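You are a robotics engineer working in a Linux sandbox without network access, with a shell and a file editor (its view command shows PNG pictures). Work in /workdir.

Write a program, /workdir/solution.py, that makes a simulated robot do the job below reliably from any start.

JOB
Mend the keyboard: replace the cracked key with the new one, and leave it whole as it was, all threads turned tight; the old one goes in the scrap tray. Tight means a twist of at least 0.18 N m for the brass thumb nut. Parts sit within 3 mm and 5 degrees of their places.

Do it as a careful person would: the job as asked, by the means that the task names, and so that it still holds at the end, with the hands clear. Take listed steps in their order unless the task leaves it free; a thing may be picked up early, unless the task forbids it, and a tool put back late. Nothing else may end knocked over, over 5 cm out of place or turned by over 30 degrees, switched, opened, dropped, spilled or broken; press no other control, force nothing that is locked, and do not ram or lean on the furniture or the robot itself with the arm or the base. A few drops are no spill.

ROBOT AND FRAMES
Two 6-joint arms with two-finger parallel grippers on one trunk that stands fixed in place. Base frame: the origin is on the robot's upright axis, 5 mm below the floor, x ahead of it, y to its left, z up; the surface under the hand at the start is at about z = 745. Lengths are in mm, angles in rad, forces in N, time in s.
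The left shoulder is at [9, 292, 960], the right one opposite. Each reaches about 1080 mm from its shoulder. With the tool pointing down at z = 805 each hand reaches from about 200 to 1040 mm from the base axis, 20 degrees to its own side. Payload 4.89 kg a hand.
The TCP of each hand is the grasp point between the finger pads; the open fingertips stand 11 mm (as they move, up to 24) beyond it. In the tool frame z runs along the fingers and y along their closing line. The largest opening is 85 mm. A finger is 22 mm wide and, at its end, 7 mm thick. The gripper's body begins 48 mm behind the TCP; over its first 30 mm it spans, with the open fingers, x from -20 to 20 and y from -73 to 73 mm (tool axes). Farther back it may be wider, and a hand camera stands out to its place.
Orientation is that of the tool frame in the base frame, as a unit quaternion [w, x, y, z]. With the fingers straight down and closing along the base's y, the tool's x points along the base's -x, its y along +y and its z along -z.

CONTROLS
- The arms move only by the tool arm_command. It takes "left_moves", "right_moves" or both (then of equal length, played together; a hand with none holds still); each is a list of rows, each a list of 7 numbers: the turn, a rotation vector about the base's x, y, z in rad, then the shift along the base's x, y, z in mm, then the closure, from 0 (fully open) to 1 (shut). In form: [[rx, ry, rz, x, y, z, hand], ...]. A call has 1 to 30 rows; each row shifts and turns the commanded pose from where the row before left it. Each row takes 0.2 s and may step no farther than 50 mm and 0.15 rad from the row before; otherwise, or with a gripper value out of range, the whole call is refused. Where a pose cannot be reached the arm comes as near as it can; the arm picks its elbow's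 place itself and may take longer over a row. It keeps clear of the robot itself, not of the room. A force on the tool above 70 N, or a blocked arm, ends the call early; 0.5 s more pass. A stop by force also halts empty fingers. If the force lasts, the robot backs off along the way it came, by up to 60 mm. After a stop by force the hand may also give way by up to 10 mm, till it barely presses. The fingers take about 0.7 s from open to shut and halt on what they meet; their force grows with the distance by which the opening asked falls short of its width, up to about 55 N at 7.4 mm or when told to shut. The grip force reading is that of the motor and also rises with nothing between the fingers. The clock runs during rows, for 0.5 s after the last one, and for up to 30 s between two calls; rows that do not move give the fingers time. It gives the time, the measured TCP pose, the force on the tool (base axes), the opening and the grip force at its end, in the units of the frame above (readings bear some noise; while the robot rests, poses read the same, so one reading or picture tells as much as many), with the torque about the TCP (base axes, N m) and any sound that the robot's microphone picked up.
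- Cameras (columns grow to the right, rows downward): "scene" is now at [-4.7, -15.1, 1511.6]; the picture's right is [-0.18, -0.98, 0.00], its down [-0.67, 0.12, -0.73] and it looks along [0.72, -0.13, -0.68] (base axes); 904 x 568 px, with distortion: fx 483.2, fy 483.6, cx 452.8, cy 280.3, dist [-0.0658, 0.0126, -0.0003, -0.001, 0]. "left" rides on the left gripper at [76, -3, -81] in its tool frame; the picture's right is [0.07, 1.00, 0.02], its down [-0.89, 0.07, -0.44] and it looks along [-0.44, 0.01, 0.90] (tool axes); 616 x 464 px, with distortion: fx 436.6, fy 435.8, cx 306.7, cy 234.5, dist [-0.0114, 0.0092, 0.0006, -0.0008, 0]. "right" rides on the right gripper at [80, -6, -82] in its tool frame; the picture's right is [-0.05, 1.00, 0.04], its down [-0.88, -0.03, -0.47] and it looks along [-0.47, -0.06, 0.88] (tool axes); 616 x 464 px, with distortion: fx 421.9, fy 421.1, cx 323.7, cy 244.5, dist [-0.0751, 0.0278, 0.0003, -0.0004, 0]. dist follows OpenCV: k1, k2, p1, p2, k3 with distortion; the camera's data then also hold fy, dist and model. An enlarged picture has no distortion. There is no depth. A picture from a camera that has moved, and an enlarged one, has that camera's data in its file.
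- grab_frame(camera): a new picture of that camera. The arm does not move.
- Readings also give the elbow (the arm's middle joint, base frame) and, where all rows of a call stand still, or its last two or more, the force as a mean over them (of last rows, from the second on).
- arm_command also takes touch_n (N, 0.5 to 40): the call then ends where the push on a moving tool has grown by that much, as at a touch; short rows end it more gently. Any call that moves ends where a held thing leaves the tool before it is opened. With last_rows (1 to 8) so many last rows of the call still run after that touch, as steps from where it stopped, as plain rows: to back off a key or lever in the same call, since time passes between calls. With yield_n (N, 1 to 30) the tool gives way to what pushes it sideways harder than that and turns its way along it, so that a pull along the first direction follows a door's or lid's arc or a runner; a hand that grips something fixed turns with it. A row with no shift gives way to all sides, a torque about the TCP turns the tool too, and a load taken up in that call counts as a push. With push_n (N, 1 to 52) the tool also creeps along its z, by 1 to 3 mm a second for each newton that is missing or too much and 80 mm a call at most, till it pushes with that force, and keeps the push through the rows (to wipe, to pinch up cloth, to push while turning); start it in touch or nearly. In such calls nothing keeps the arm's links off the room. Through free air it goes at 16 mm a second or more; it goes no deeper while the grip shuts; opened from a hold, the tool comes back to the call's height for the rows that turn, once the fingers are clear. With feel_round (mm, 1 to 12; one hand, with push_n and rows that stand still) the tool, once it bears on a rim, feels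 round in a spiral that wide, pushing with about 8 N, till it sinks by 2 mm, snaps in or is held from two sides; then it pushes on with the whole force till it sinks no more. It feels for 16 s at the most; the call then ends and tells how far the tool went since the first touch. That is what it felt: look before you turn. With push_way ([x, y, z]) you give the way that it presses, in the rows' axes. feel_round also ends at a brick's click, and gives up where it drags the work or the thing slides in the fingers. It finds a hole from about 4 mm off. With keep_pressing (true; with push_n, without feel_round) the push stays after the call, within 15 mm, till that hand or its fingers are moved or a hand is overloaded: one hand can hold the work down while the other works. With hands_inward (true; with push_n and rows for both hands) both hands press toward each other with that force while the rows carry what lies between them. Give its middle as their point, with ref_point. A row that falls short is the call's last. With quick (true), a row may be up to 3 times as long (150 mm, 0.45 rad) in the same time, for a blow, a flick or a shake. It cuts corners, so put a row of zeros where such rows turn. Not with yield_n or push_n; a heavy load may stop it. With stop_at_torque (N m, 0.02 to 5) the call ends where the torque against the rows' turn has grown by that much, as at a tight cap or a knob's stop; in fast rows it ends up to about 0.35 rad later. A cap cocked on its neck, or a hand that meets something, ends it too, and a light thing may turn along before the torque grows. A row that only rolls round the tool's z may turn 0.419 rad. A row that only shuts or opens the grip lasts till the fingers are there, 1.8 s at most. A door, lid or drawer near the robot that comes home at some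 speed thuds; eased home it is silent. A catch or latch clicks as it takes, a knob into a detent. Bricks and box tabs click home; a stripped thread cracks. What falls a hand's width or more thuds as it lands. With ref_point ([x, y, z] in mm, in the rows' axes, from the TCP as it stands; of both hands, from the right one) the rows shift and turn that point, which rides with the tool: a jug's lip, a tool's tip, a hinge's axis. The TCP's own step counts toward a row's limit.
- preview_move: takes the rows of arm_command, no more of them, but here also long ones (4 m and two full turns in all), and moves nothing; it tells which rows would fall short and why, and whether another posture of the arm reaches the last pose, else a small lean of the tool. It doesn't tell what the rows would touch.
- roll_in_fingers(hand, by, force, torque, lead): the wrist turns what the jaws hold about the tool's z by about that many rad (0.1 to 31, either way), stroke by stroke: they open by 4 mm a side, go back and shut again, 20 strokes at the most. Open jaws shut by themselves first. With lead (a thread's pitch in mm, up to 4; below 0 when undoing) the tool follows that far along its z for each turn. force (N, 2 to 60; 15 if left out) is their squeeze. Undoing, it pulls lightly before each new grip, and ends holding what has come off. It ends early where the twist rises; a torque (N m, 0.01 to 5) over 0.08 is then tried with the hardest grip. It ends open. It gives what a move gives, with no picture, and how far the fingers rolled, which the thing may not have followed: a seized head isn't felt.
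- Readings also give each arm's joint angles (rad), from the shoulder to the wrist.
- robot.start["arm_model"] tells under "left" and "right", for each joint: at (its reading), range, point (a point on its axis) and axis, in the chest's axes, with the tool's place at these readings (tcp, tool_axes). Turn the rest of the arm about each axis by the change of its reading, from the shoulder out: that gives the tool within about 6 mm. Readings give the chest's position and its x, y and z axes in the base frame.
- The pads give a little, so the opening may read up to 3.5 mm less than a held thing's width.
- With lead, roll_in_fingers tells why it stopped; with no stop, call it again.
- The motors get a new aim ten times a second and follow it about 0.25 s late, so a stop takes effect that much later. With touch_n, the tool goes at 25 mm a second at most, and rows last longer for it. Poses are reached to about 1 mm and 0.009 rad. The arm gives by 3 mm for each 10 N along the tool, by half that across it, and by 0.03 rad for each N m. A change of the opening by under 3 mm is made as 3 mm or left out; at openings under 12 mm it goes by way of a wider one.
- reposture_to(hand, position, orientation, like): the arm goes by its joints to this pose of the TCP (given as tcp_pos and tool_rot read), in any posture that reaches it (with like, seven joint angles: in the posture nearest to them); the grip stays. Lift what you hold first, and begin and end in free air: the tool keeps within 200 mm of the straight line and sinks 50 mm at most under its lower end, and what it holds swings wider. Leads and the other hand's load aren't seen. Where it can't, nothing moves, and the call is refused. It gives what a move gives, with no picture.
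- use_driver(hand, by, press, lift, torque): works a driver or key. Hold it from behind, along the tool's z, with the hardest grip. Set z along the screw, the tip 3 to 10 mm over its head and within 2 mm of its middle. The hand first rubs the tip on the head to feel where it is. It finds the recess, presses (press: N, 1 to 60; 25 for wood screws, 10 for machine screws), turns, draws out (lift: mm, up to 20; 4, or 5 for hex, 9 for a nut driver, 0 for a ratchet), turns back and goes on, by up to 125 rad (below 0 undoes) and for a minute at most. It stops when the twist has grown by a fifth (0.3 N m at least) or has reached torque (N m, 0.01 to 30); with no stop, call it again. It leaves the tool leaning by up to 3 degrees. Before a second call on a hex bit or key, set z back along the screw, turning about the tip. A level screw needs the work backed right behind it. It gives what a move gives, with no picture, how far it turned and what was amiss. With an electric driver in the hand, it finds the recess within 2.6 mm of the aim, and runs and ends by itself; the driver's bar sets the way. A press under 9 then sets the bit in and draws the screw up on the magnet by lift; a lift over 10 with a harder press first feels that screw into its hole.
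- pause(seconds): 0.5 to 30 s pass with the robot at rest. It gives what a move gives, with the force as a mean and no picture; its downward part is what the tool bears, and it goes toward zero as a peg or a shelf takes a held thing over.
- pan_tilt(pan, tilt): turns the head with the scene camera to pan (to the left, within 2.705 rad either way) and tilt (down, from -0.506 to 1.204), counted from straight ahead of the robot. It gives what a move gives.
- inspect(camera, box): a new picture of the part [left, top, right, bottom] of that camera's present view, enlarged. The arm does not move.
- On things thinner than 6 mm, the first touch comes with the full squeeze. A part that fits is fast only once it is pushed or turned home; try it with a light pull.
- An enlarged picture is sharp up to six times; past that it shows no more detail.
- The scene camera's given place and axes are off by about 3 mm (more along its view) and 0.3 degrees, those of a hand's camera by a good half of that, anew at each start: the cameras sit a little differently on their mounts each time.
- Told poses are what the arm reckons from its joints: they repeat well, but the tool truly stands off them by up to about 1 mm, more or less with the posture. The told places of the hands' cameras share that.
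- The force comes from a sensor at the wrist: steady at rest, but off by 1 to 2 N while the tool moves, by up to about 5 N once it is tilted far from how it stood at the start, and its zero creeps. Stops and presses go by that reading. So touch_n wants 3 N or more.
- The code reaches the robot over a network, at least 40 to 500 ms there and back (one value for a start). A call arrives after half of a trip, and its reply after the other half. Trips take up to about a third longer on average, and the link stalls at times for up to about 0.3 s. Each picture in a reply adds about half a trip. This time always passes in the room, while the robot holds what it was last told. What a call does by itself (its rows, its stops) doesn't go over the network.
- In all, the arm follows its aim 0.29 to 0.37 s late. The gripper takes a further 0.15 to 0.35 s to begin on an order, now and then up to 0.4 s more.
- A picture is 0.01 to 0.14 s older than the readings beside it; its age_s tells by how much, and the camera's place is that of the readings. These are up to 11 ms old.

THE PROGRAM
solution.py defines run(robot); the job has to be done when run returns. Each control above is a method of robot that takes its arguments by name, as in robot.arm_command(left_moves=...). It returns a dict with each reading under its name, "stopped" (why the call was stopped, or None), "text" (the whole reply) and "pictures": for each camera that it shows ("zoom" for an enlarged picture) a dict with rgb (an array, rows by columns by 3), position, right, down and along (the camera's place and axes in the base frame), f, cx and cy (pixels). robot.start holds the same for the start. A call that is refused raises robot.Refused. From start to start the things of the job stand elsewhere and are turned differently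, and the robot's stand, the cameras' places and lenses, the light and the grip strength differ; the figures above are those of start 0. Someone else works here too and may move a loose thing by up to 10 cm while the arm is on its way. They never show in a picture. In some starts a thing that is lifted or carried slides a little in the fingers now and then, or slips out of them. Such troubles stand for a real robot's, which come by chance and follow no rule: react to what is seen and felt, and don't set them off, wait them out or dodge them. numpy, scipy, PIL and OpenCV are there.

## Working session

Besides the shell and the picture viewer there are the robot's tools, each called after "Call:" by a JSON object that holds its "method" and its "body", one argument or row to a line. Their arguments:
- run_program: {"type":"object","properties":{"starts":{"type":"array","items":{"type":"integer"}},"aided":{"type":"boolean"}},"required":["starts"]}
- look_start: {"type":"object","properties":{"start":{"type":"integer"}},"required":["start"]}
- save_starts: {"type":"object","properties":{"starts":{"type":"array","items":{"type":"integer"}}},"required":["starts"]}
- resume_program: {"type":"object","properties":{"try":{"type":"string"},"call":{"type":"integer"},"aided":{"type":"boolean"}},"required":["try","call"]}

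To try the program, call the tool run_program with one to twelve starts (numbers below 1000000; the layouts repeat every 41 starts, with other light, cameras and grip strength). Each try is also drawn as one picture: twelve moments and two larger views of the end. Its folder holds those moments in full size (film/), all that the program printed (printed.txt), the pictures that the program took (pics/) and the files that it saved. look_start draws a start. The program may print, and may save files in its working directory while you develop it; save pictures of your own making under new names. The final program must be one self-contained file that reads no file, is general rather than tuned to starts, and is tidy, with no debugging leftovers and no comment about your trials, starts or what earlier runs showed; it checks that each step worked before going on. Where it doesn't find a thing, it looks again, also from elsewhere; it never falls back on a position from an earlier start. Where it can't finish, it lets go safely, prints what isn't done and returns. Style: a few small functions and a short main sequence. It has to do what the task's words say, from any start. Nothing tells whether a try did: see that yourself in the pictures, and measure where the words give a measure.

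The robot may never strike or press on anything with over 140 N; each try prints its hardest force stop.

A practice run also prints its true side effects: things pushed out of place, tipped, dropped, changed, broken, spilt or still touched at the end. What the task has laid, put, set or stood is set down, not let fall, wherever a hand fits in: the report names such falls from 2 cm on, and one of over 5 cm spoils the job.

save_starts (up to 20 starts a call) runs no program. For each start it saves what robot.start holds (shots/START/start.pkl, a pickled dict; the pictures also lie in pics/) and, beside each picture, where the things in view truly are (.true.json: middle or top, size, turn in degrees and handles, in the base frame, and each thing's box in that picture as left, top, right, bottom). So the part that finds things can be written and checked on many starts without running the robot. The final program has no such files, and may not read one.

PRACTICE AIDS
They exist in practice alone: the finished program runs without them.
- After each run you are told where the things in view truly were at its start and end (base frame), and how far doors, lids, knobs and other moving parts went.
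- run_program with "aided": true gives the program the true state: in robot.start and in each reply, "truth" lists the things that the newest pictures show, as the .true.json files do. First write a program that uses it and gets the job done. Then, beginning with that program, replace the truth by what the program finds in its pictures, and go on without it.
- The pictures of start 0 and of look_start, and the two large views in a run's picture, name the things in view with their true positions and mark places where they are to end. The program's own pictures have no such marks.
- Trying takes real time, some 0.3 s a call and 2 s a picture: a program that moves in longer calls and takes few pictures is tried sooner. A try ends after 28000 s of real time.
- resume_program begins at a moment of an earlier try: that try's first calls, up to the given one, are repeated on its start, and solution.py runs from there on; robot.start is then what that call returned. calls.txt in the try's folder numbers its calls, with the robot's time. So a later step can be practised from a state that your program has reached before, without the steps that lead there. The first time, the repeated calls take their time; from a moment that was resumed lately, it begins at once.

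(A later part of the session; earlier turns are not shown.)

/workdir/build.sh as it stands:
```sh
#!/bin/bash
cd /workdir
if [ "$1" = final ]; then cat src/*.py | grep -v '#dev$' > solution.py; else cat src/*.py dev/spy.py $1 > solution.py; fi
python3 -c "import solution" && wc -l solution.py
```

```bash
cd /workdir && ./build.sh final && cat solution.py | sed -n 1,560p
```

```text
1095 solution.py
"""Replace the cracked D key of the one-octave keyboard.

The name board, the thumb nuts and the stop rail come off and wait on the table, the
cracked key goes to the scrap tray, the new key onto its pins, and all goes back on.
Things are found by matching the edges of simple solid models to the pictures.
Poses are 4 x 4 matrices in the base frame; lengths are in mm, angles in rad.
"""
from collections import namedtuple
from contextlib import suppress
from functools import cache
from itertools import product

import cv2
import numpy as np
from numpy.linalg import inv, norm
from scipy.ndimage import maximum_filter1d
from scipy.spatial.transform import Rotation

PI = np.pi
UP = np.array([0.0, 0.0, 1.0])


class Trouble(Exception):
    """A step did not work."""


# ---------------------------------------------------------------- poses

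def shift(x=0.0, y=0.0, z=0.0):
    pose = np.eye(4)
    pose[:3, 3] = x, y, z
    return pose


def turn(x=0.0, y=0.0, z=0.0):
    pose = np.eye(4)
    pose[:3, :3] = cv2.Rodrigues(np.array([x, y, z], float))[0]
    return pose


def scaled(pose, scale):
    return shift(*(scale - 1) * place(pose)) @ pose


def place(pose):
    return pose[:3, 3]


def heading(pose):
    return np.arctan2(pose[1, 0], pose[0, 0])


def carry(pose, points):
    return np.asarray(points) @ pose[:3, :3].T + place(pose)


def step_between(a, b):
    """The turn and the shift, in base axes, that lead from pose a to pose b."""
    return np.r_[Rotation.from_matrix(b[:3, :3] @ a[:3, :3].T).as_rotvec(), place(b) - place(a)]


def unit(vectors):
    return vectors / (norm(vectors, axis=-1, keepdims=True) + 1e-12)


def wrap(angle):
    return (angle + PI) % (2 * PI) - PI


DOWN = turn(y=PI)


# ---------------------------------------------------------------- shapes

BLACK, CASE, BROWN, GREY, WOOD, WHITE = -2.0, -1.5, -0.2, 0.0, 0.4, 1.5   # rough lightness


def box(x0, x1, y0, y1, z0, z1, tone):
    return np.array([[x0, y0], [x1, y0], [x1, y1], [x0, y1]], float), z0, z1, tone


def bar(x, half, y0, y1, z0, z1, tone):
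    return box(x - half, x + half, y0, y1, z0, z1, tone)


def disc(x, y, radius, z0, z1, tone):
    angles = np.arange(20) * PI / 10
    return np.c_[x + radius * np.cos(angles), y + radius * np.sin(angles)], z0, z1, tone


def hole(x, y, radius, z=0):
    return disc(x, y, radius, z - 0.5, z + 0.02, BLACK)


class Shape:
    """A union of upright convex prisms (outline, foot, top, tone), turned by `roll`, with points along its edges."""

    def __init__(self, prisms, spacing=4, roll=np.eye(4)):
        self.prisms, self.roll, self.solids, rows = prisms, roll, [], []
        for outline, z0, z1, tone in prisms:
            foot, top = (carry(roll, np.insert(outline, 2, z, axis=1)) for z in (z0, z1))
            sides, axis = np.roll(foot, -1, axis=0) - foot, roll[:3, 2]
            normals = np.vstack([unit(np.cross(sides, axis)), axis, -axis])
            self.solids.append((normals, (np.vstack([foot, top]) @ normals.T).max(0), tone))
            for corner, side in zip([*foot, *top, *foot], [*sides, *sides, *top - foot]):
                count = 0 if norm(side[:2]) < 0.6 else 1 if norm(side) < 4 else int(np.ceil(8 * norm(side) ** 0.5 / spacing))
                rows += [[*corner + side * (k + 1) / (count + 1), *unit(side)] for k in range(count)]
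        self.points, self.tangents = np.hsplit(np.array(rows), 2)
        self.corners = np.array(list(product(*zip(self.points.min(0), self.points.max(0)))))

    def cast(self, eye, points, up=UP):
        """For rays from the eye through the points: the first hit (1 at the point) and its lightness."""
        rays = points - eye
        depth, light = np.full(len(rays), np.inf), np.full(len(rays), np.nan)
        for normals, offsets, tone in self.solids:
            slope = normals @ rays.T + 1e-9
            crossing = (offsets - normals @ eye)[:, None] / slope
            entries = np.where(slope < 0, crossing, 0)
            entry = entries.max(0)
            hit = (entry < np.where(slope > 0, crossing, np.inf).min(0)) & (entry < depth)
            depth[hit] = entry[hit]
            light[hit] = tone + 0.3 * ((normals @ up)[entries.argmax(0)[hit]] - 1)
        return depth, light

    def touches(self, points, margin):
        near = points[np.all((points > self.corners[0] - margin) & (points < self.corners[-1] + margin), axis=1)]
        return len(near) and any(np.all(near @ normals.T < offsets + margin, axis=1).any() for normals, offsets, _ in self.solids)


def moved(shape, pose):
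    return [(carry(pose, np.c_[outline, 0 * outline[:, 0]])[:, :2], z0 + pose[2, 3], z1 + pose[2, 3], tone)
            for outline, z0, z1, tone in shape.prisms]


def rolled(shape, before, after, **angle):
    """The shape turned over about a point that lies so far below its top, before and after."""
    return Shape(shape.prisms, roll=shift(z=-after) @ turn(**angle) @ shift(z=before))


def fingertip(width):
    """How far the fingertips stand beyond the TCP at this opening."""
    return np.sqrt(57 ** 2 - (width / 2 - 5) ** 2) - 32.6


@cache
def fingers(width):
    tip, half = fingertip(width), width / 2
    links = [(12, half - 0.5, half + 8, 0, 40), (14, half, half + 20, 33, 46), (20, half - 2, half + 33, 45, 68),
             (20, 0, half / 2 + 48, 68, 90), (38, 0, 68, 90, 130)]
    return Shape([box(-x, x, *sorted([side * y0, side * y1]), tip - back, tip - front, BLACK)
                  for (x, y0, y1, front, back), side in product(links, (-1, 1))], spacing=12)


# Points that fill the room taken by the wrist and the hand's camera, in the tool's frame.
WRIST = np.array(list(product(np.linspace(-65, 100, 12), np.linspace(-40, 40, 6), np.linspace(-200, -80, 7))))

# Parts at their nominal size: x runs along the part, the origin is on its top.
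KEY = Shape([box(-112, 140.2, -6.4, 6.4, -30, -12, WOOD), box(-112, -34, -6.4, 6.4, -13.5, -11.9, WHITE),
             box(-159.8, -112, -11.1, 11.1, -30, -12, WOOD), box(-159.8, -112, -11.1, 11.1, -13.5, -11.9, WHITE),
             box(-13.8, 13.8, -6.4, 6.4, -12, 0, BROWN), hole(0, 0, 2.8)])
RAIL = Shape([box(-112.5, 112.5, -12, 12, -12, 0, BROWN), hole(-99.6, 0, 3.7), hole(99.6, 0, 3.7)])
BOARD = Shape([box(-106.5, 106.5, -4, 4, -45, 0, BLACK)])
NUT = Shape([disc(0, 0, 12.2, -10, 0, BROWN), disc(0, 0, 7.3, -14, -10, GREY), hole(0, 0, 3.1), hole(0, 0, 3.1, -13.52)])
TRAY = Shape([box(-168, 168, -43, 43, -25, 0, GREY)])

# The ways a part can lie, upright first: its width between the fingers, how deep they go,
# their holds (x and pitch), the turn after which it looks the same, and the weight of a match with it.
Face = namedtuple("Face", "shape width depth holds period favour", defaults=[1])
ROUND = 0.01
MIDDLE = [(0, pitch) for pitch in np.linspace(-0.45, 0.45, 7)]
OFF_MIDDLE = [(x, 0) for x in (-80, -40, 40, 80)]
BY_WALL = [(0, 0), (-4, -0.2), (4, 0.2)]
PAST_PINS = [(np.copysign(min(14.5, 22 - 40 * abs(pitch)), pitch + 0.01), pitch) for _, pitch in MIDDLE]
KEY_SIDES = [Face(rolled(KEY, 21, 6.4, x=angle), 18, 12, OFF_MIDDLE, 2 * PI) for angle in (-PI / 2, PI / 2)]
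OLD_KEY_FACES = [Face(KEY, 12.8, 11, PAST_PINS, 2 * PI), *KEY_SIDES]
NEW_KEY_FACES = [Face(KEY, 12.8, 13, MIDDLE, 2 * PI), *KEY_SIDES]
BOARD_FACES = [Face(BOARD, 8, 26, MIDDLE, PI),
               *(Face(rolled(BOARD, 22.5, 4, x=angle), 45, 7, OFF_MIDDLE, PI) for angle in (-PI / 2, PI / 2))]
NUT_FACES = [Face(NUT, 24, 12, BY_WALL, ROUND, favour=0.85),
             Face(rolled(NUT, 5, 12, y=PI / 2), 24, 20, BY_WALL + [(0, PI / 4)], 2 * PI),
             Face(rolled(NUT, 5, 5, y=PI), 24, 9, BY_WALL + [(-5, PI / 4)], ROUND)]
RAIL_FACES = [Face(RAIL, 24, 11, MIDDLE, PI), Face(rolled(RAIL, 6, 12, x=PI / 2), 12, 16, OFF_MIDDLE, PI)]
TRAY_FACES = [Face(TRAY, 0, 0, [], PI)]

# The ways a part may have slid in the fingers or be stuck over its seat.
SLIDES = [shift(x, 0, z) for x, z in product((0, -4, 4), (0, -4))] + [shift(z=5), shift(z=10)]
TILTS = [shift(z=z) @ turn(y=way * z / 100) for z, way in product((5, 10), (-1, 1))]

# The keyboard's frame: x from C to B, y to the back, the origin in the middle of the stop rail.
KEY_SEAT = shift(-46.9, -65.7, 0) @ turn(z=PI / 2)
RAIL_SEAT = shift(0, 0, 6)
BOARD_SEAT = shift(0, -93.5, 39)
NUT_SEATS = shift(-99.6, 0, 20), shift(99.6, 0, 20)
TABLE_LEVEL = -59.8
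NATURALS = -75.05, -46.9, -18.85, -5.15, 21.6, 48.35, 75.05
SHARPS = -60.8, -32.7, 8.35, 35.05, 61.7
CHEEKS = Shape([bar(x, 15, -230, 81.3, -50, -6, CASE) for x in (-98.25, 98.25)]
               + [bar(x, 13.4, -105, -81.5, -6, 15, CASE) for x in (-99.1, 99.1)])
BODY = Shape(CHEEKS.prisms
             + [disc(x, 0, 3, -6, 19.5, GREY) for x in (-99.6, 99.6)]
             + [bar(23.45 * k, 11.1, -225.5, -177.5, -30, -12, WHITE) for k in range(-3, 4)]
             + [bar(x, 6.3, -177.5, -99.5, -30, -12, WHITE) for x in NATURALS]
             + [bar(0, 83, -225, 74, -50, -15, CASE), bar(0, 81.4, -99.5, 74.5, -30, -12, WOOD)]
             + [bar(x, 4.7, -174, -101.8, -15, 0, BLACK) for x in SHARPS]
             + [bar(x, 6.3, -79.5, -51.9, -12, 0, BROWN) for x in NATURALS]
             + [hole(x, -65.7, 2.8) for x in NATURALS], spacing=6)
KEYBOARD = Shape(BODY.prisms + moved(RAIL, RAIL_SEAT) + moved(BOARD, BOARD_SEAT)
                 + [moved(NUT, seat)[0] for seat in NUT_SEATS], spacing=6)


# ---------------------------------------------------------------- seeing

def camera_pose(picture):
    pose = shift(*picture["position"])
    pose[:3, :3] = np.transpose([picture["right"], picture["down"], picture["along"]])
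    return pose


def project(picture, eye, points):
    local = carry(inv(eye), points)
    return local[..., :2] / np.maximum(local[..., 2:], 1) * picture["f"] + [picture["cx"], picture["cy"]]


def sample(image, pixels):
    return cv2.remap(image, pixels.astype(np.float32), None, cv2.INTER_LINEAR, borderMode=cv2.BORDER_REPLICATE)


class View:
    """An undistorted picture in log colour, with the poses of its camera and of the hand that bore it."""

    def __init__(self, picture, eye, tool=None, width=0):
        self.picture, self.eye, self.tool, self.width = picture, eye, tool, width
        self.image = np.log(cv2.GaussianBlur(picture["rgb"].astype(np.float32), (0, 0), 0.8) + 30)

    def pixels(self, points):
        return project(self.picture, self.eye, points)

    def shows(self, points):
        """Which of the points lie in the picture and are not behind the fingers."""
        pixels = self.pixels(points)
        seen = np.all((pixels > 3) & (pixels < np.array(self.image.shape[1::-1]) - 4), axis=1)
        if self.tool is not None:
            back = inv(self.tool)
            seen &= fingers(round(self.width)).cast(place(back @ self.eye), carry(back, points))[0] > 1
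        return seen


def front_tint(views, pose, scale):
    """How much bluer the key's front is than its wooden tail: the new key's is white, the cracked key's yellowed."""
    def blueness(x0, x1):
        points = carry(pose, scale * np.linspace([x0, 0, -12], [x1, 0, -12], 20))
        colours = np.vstack([sample(view.image, view.pixels(points)[None])[0, view.shows(points)] for view in views])
        return np.median(colours[:, 2] - colours[:, 0]) if len(colours) else np.nan

    return blueness(-155, -40) - blueness(20, 135)


def reads_along(views, pose, scale):
    """Whether "ONE OCTAVE" on the flat name board runs along the pose's x: then its widest gap comes early."""
    strip = carry(pose, scale * np.dstack(np.meshgrid(np.arange(-50, 51), np.arange(-10, 11), 0)))
    ink = np.median([np.ptp(sample(view.image, view.pixels(strip))[..., 0], axis=0) for view in views], axis=0)
    letters = np.flatnonzero(ink >= np.mean(np.percentile(ink, [5, 75])))
    return letters[np.diff(letters).argmax()] < letters.mean()


class Camera:
    """The scene camera or a hand's; `error` is what its told pose is off by."""

    def __init__(self, robot, name, arm=None):
        self.robot, self.name, self.arm = robot, name, arm
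        self.lens = robot.grab_frame(camera=name)["pictures"][name]
        self.error = np.eye(4)

    def look(self, points=None, arm=None):
        """A picture of the whole view, or one enlarged around the points, in which the arm may be."""
        size, arm = np.array(self.lens["rgb"].shape[1::-1]), self.arm or arm
        low, high = 0 * size, size
        if points is not None:
            pixels = np.clip(project(self.lens, camera_pose(self.lens), points), 0, size)
            half = size / 2 * np.clip(max((np.ptp(pixels, axis=0) + 30) / size), 0.2, 1)
            middle = np.clip((pixels.min(0) + pixels.max(0)) / 2, half, size - half)
            low, high = middle - half, middle + half
        picture = self.robot.inspect(camera=self.name, box=[round(x) for x in (*low, *high)])["pictures"]["zoom"]
        return View(picture, camera_pose(picture) @ self.error, arm and arm.tool, arm and arm.width)


WIDE, FINE = (10, 8, 6, 4, 3), (6, 4, 2.5, 1.5, 1, 1)   # how far to look for edges, round by round


def edges(view, shape, pose, scale, framed=True):
    """The shape's edge points that the view shows: indices, base points, sideways steps and signs of contrast."""
    eye = carry(inv(pose), place(view.eye)) / scale
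    rays = shape.points - eye
    length = norm(rays, axis=1)
    aside = unit(np.cross(rays, shape.tangents)) * length[:, None] / view.picture["f"]
    probes = np.vstack([shape.points + k * aside for k in (0, -1, 1)])
    (depth, _, _), (_, before, after) = (x.reshape(3, -1) for x in shape.cast(eye, probes, pose[2, :3]))
    contrast = np.nan_to_num(after) - np.nan_to_num(before)
    points = carry(pose, scale * shape.points)
    seen = (depth > 1 - 0.6 / length) & ((abs(contrast) > 0.1) | (np.isnan(before) != np.isnan(after)))
    index = np.flatnonzero(seen & view.shows(points) if framed else seen)
    signs = np.sign(contrast) * (abs(contrast) > 0.95)
    return index, points[index], scale * aside[index] @ pose[:3, :3].T, signs[index]


def match(view, shape, pose, scale, reach):
    """The picture's edges within reach (mm) of the shape's: indices, pixels, normals, mm a pixel and strengths."""
    index, points, aside, signs = edges(view, shape, pose, scale)
    if not len(index):
        return index, np.zeros((0, 2)), np.zeros((0, 2)), np.zeros(0), np.zeros(0)
    pixels = view.pixels(points)
    along = unit(view.pixels(points + shape.tangents[index] @ pose[:3, :3].T) - pixels)
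    normals = along[:, ::-1] * [-1, 1]
    normals *= np.sign(((view.pixels(points + aside) - pixels) * normals).sum(1))[:, None]
    grain = carry(inv(view.eye), points)[:, 2] / view.picture["f"]
    span = np.maximum(reach / grain, 2.0)
    steps = np.arange(-int(2 * span.max()) - 2, int(2 * span.max()) + 3) / 2
    line = pixels[:, None] + steps[:, None] * normals[:, None]
    profiles = np.array([sample(view.image, line + k * along[:, None]) for k in (-1, 0, 1)])
    slope, skew = np.mean(profiles[:, :, 2:] - profiles[:, :, :-2], axis=0), (profiles[2] - profiles[0])[:, 1:-1]
    strength = norm(slope, axis=2) * (slope.sum(2) * signs[:, None] >= 0)
    peak = (strength[:, 1:-1] >= strength[:, :-2]) & (strength[:, 1:-1] > strength[:, 2:])
    peak &= (strength > norm(skew, axis=2))[:, 1:-1]
    merit = peak * np.sqrt(strength[:, 1:-1]) * np.maximum(1 - (steps[2:-2] / span[:, None]) ** 2, 0)
    best, rows = merit.argmax(1), np.arange(len(index))
    a, b, c = (strength[rows, best + k] for k in range(3))
    offset = steps[best + 2] + np.clip((c - a) / (4 * np.maximum(2 * b - a - c, 1e-6)), -0.25, 0.25)
    return index, pixels + offset[:, None] * normals, normals, grain, (merit.max(1) > 0) * b ** 2 / (b ** 2 + 0.04 ** 2)


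def nudge(values):
    return shift(*values[:3]) @ turn(*values[3:6])


def fit(views, shape, pose, scale, freedom, reaches=FINE):
    """Refine a pose. `freedom` gives the expected size of each unknown: shift and turn in the shape's
    axes, then optionally its scale and the shift and turn of the camera (which corrects the views).
    Returns the pose, the scale and the share of the edges that agree with the pictures:
    of those along the shape or of those across it, whichever is less."""
    freedom = np.r_[freedom, np.zeros(13 - len(freedom))]
    basis, total = np.diag(freedom)[freedom > 0], 0

    def misses(change):
        points = carry(pose @ nudge(change), scale * (1 + change[6]) * shape.points)
        return np.concatenate([((project(view.picture, view.eye @ nudge(change[7:]), points[index]) - pixels) * normals).sum(1)
                               for view, (index, pixels, normals, _, _) in zip(views, found)])

    for reach in reaches:
        found = [match(view, shape, pose, scale, reach) for view in views]
        grain, trust = (np.concatenate([x[k] for x in found]) for k in (3, 4))
        if len(trust) < 8:
            return pose, scale, 0.0
        start = left = misses(np.zeros(13))
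        slopes = np.transpose([(misses(0.01 * row) - start) / 0.01 for row in basis])
        for slack in (1.0, 0.5, 0.25, 0.25):
            width = np.maximum(slack * reach / grain, 0.5)
            weighted = slopes.T * trust / (1 + (left / width) ** 2) ** 2
            step = -np.linalg.solve(weighted @ slopes + np.eye(len(basis)), weighted @ start + total)
            left = start + slopes @ step
        change, total = step @ basis, total + step
        pose, scale = pose @ nudge(change), scale * (1 + change[6])
        for view in views:
            view.eye = view.eye @ nudge(change[7:])
    agreement = trust * np.exp(-(left / np.maximum(0.7 / grain, 1.0)) ** 2)
    along = shape.tangents[np.concatenate([x[0] for x in found]), 0] ** 2
    return pose, scale, min(agreement @ share / (share.sum() + 1) for share in (along, 1 - along))


def best_fit(views, shape, guesses, freedom, reaches=FINE):
    fits = [fit(views, shape, pose, scale, freedom, reaches) for pose, scale in guesses]
    return max(fits, key=lambda found: found[2], default=(np.eye(4), 1, 0))


def edge_maps(view, grid):
    """How clearly the picture grows lighter at the grid's points: in 16 directions, then in these or their opposites."""
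    fine = cv2.resize(view.pixels(grid), None, fx=2, fy=2)
    image = cv2.GaussianBlur(sample(view.image, fine), (0, 0), 0.8)
    dy, dx = np.gradient(image, axis=(0, 1))
    slopes = [dx * np.cos(k * PI / 8) + dy * np.sin(k * PI / 8) for k in range(8)]
    sizes = [norm(slope, axis=2) for slope in slopes]
    clear = [np.maximum(sizes[k] - 1.5 * sizes[k - 4], 0) / (sizes[k] + 0.03) for k in range(8)]
    maps = [cv2.dilate(np.float32(clear[k] * (sign * slopes[k].sum(2) > 0)), np.ones((3, 3)))
            for sign, k in product((1, -1), range(8))]
    maps = [cv2.resize(one, grid.shape[1::-1], interpolation=cv2.INTER_AREA) for one in maps]
    return np.array(maps + [np.maximum(maps[k], maps[k - 8]) for k in range(16)])


def search(views, shape, frame, radius, scales, grain, count=5):
    """The likeliest poses and scales of the shape in the frame's plane, within the radius of its origin."""
    above = View(dict(views[0].picture, rgb=np.zeros((1, 1, 3)), f=3000), shift(z=2000) @ DOWN)
    _, points, aside, signs = edges(above, shape, np.eye(4), 1, framed=False)
    chosen = np.flatnonzero(points[:, 2] > -13)
    points, aside, signs = (x[chosen[::1 + len(chosen) // 150]] for x in (points, aside, signs))
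    extent = norm(points[:, :2], axis=1).max() * max(scales)
    half, margin = int(radius / grain), int(extent / grain) + 1
    axis = grain * np.arange(-half - margin, half + margin + 1)
    levels = 6 * np.round(points[:, 2] / 6)
    maps = {z: sum(edge_maps(view, carry(frame, np.dstack(np.meshgrid(axis, axis, z)))) for view in views) for z in set(levels)}
    best, found = np.zeros((2 * half + 1,) * 2, np.float32), np.zeros((2 * half + 1,) * 2 + (2,))
    for yaw, scale in product(np.arange(0, 2 * PI, min(2.5 * grain / extent, 0.2)), scales):
        cells = np.round(carry(turn(z=yaw), scale * points)[:, :2] / grain).astype(int) + margin
        ways = np.round((np.arctan2(aside[:, 1], aside[:, 0]) + yaw) * 8 / PI + 8 * (signs < 0)).astype(int) % 16
        score = sum(maps[z][way][y:y + 2 * half + 1, x:x + 2 * half + 1]
                    for z, way, (x, y) in zip(levels, ways + 16 * (signs == 0), cells))
        found[score > best] = yaw, scale
        best = np.maximum(best, score)
    peaks = np.argwhere(best == cv2.dilate(best, np.ones((5, 5))))
    return [(frame @ shift(axis[x + margin], axis[y + margin]) @ turn(z=found[y, x, 0]), found[y, x, 1])
            for y, x in sorted(peaks, key=lambda peak: -best[tuple(peak)])[:count]]


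# ---------------------------------------------------------------- arms

def lean_and_yaw(tool):
    """A tool's orientation as a lean away from straight down and a yaw about its own axis."""
    axis = np.cross(tool[:3, 2], UP)
    lean = unit(axis) * np.arccos(np.clip(-tool[2, 2], -1, 1))
    return lean, heading(turn(*-lean) @ tool @ DOWN)


def tool_at(point, yaw, lean=(0, 0, 0)):
    return shift(*point) @ turn(*lean) @ turn(z=yaw) @ DOWN


class Arm:
    """One arm with its gripper and its camera."""

    def __init__(self, robot, side):
        self.robot, self.side = robot, side
        self.base = np.add(robot.start["chest position"], robot.start["arm_model"][side]["point"][0])
        self.rest = tool_at(self.base + [370, 50 * np.sign(self.base[1]), 240], 0)
        self.read(robot.start)
        self.closure, self.load = 0.0, None
        self.camera = Camera(robot, side, self)

    def read(self, reply):
        w, x, y, z = reply[self.side + "_tool_rot"]
        self.tool = shift(*reply[self.side + "_tcp_pos"])
        self.tool[:3, :3] = Rotation.from_quat([x, y, z, w]).as_matrix()
        self.width = reply[self.side + "_gripper_width"]
        return reply.get("stopped")

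    def send(self, steps, **options):
        """Play the steps and come to rest; tell why they were stopped, if they were."""
        rows = [[*map(float, step), self.closure] for step in (*steps, *np.zeros((2, 6)))]
        for first in range(0, len(rows), 30):
            stopped = self.read(self.robot.arm_command(**{self.side + "_moves": rows[first:first + 30]}, **options))
            if self.load and ("left the tool" in str(stopped) or self.width < self.load.width - 5):
                part, self.load = self.load, None
                part.pose, part.known = self.tool @ part.hold, False
                raise Trouble(f"the {part.name} slipped out of the fingers")
            if stopped:
                return stopped
        return None

    def open(self, width):
        self.closure = float(np.clip(1 - width / 85, 0, 1))
        if abs(min(width, 85) - self.width) > 1:
            self.send([np.zeros(6)])

    def bearing(self, tool):
        """The direction in which the arm points from its base to hold the tool so."""
        wrist = carry(tool, [0, 0, -242]) - self.base
        return np.arctan2(wrist[1], wrist[0]) + np.sign(self.base[1]) * np.arcsin(134 / max(norm(wrist[:2]), 134))

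    def roll(self, tool):
        return wrap(lean_and_yaw(tool)[1] - self.bearing(tool))

    def links(self, tool):
        """Centres of 45 mm balls that cover the arm's underside; None if out of reach or at the other hand."""
        ahead = turn(z=self.bearing(tool))[:3, 0]
        inward = np.cross(ahead, UP) * np.sign(self.base[1])
        hand = carry(tool, [0, 0, -242])
        knee = hand - 100 * unit(np.cross(tool[:3, 2], np.cross(UP, ahead)))
        wrist = knee - 134 * inward
        span = wrist - self.base
        if not 250 < norm(span) < 803 or abs(self.roll(tool)) > 2.75 or norm(hand - place(self.rest) * [1, -1, 1]) < 190:
            return None
        along = (425 ** 2 - 392 ** 2 + span @ span) / (2 * norm(span))
        raised = np.cross(unit(span), np.cross(UP, ahead))
        elbow = self.base + along * unit(span) + np.sqrt(425 ** 2 - along ** 2) * raised - 15 * UP
        bones = [(self.base + 138 * inward - 15 * UP, elbow + 138 * inward), (elbow, wrist),
                 (wrist, knee), (knee, hand), (hand, carry(tool, [0, 0, -20])), (hand, carry(tool, [75, 0, -95]))]
        return np.vstack([np.linspace(a, b, 9) for a, b in bones])

    def path(self, a, b, stride=40):
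        """Poses from a to b on a straight line, turning the way round that the wrist allows."""
        leans = lean_and_yaw(a)[0], lean_and_yaw(b)[0]
        yaws = self.bearing(a) + self.roll(a), self.bearing(b) + self.roll(b)
        angle = abs(yaws[1] - yaws[0]) + norm(leans[1] - leans[0])
        count = 2 + int(max(norm(place(b) - place(a)) / stride, angle / 0.14))
        return [tool_at(*state) for state in
                zip(np.linspace(place(a), place(b), count), np.linspace(*yaws, count), np.linspace(*leans, count))]

    def follow(self, poses, **options):
        return self.send(map(step_between, poses, poses[1:]), **options)

    def move(self, goal, stride=40, **options):
        return self.follow(self.path(self.tool, goal, stride), **options)

    def settle(self, goal):
        """Go to a nearby pose as exactly as the arm can."""
        for _ in range(3):
            if np.all(abs(step_between(self.tool, goal)) < [0.006] * 3 + [0.6] * 3):
                return
            if self.move(goal, stride=15):
                break
        if norm(place(goal) - place(self.tool)) > 3:
            raise Trouble(f"the {self.side} arm did not get where it was sent")

    def lower(self, goal, gently, force=4):
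        """Go down to the goal, the last stretch slowly, or till a touch. Returns the height left."""
        above = shift(z=min(gently, self.tool[2, 3] - goal[2, 3])) @ goal
        self.follow(self.path(self.tool, above, 5) + self.path(above, goal, 1.5)[1:], touch_n=force)
        return self.tool[2, 3] - goal[2, 3]

    def wiggle(self, radius):
        """Press lightly and feel round in a spiral, so that a held part finds its pins."""
        phase = np.linspace(0, 1, 31)
        swing = np.minimum(phase / 0.85, (1 - phase) / 0.15)
        around = radius * swing * np.exp(6j * PI * phase)
        twist = 0.005 * radius * swing * np.sin(10 * PI * phase)
        self.send(np.diff(np.c_[0 * phase, 0 * phase, twist, around.real, around.imag, 0 * phase], axis=0),
                  push_n=3, push_way=[0, 0, -1])

    def twist(self, way, torque):
        """Turn a nut on (1) or off (-1) till something stops it; tell what."""
        for _ in range(6):
            reply = self.robot.roll_in_fingers(hand=self.side, by=31 * way, force=15, torque=torque, lead=way)
            if self.read(reply):
                return reply["stopped"]
        return "it turns without end"


# ---------------------------------------------------------------- the bench

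class Part:
    """A loose thing: where it is, where it belongs, which face it lies on and the ways to hold it."""

    def __init__(self, name, faces, scale, seat=np.eye(4), entry=0, spare=False):
        self.name, self.faces, self.scale, self.spare = name, faces, scale, spare
        self.kind, self.seat, self.entry = faces[0].shape, scaled(seat, scale), scale * entry
        self.turns = [turn(z=yaw) for yaw in np.arange(0, 2 * PI, PI / 2 if self.kind is NUT else PI)]
        self.upsets = SLIDES if self.kind is NUT else SLIDES + TILTS
        self.pose, self.known, self.hold = None, False, None
        self.screwed, self.tight = self.kind is NUT, self.kind is not NUT
        self.lie_on(0)

    def lie_on(self, face):
        self.face, (self.shape, width, depth, holds, self.period, self.favour) = face, self.faces[face]
        self.width, self.depth, self.corners = (self.scale * size for size in (width, depth, self.shape.corners))
        self.height = -self.corners[0, 2]
        self.grips = [turn(z=spin) @ tool_at([x, 0, 11 * abs(pitch) - self.depth], yaw, [0, pitch, 0]) @ shift(z=-fingertip(self.width))
                      for spin in np.arange(0, PI, max(self.period, PI / 4)) for (x, pitch), yaw in product(holds, (0, PI))]

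    def next_face(self):
        """The face that comes next on the way to upright, and its frame in that of the present one."""
        face = self.face - 1 if self.kind is NUT else 0
        return face, scaled(self.shape.roll @ inv(self.faces[face].shape.roll), self.scale)
```

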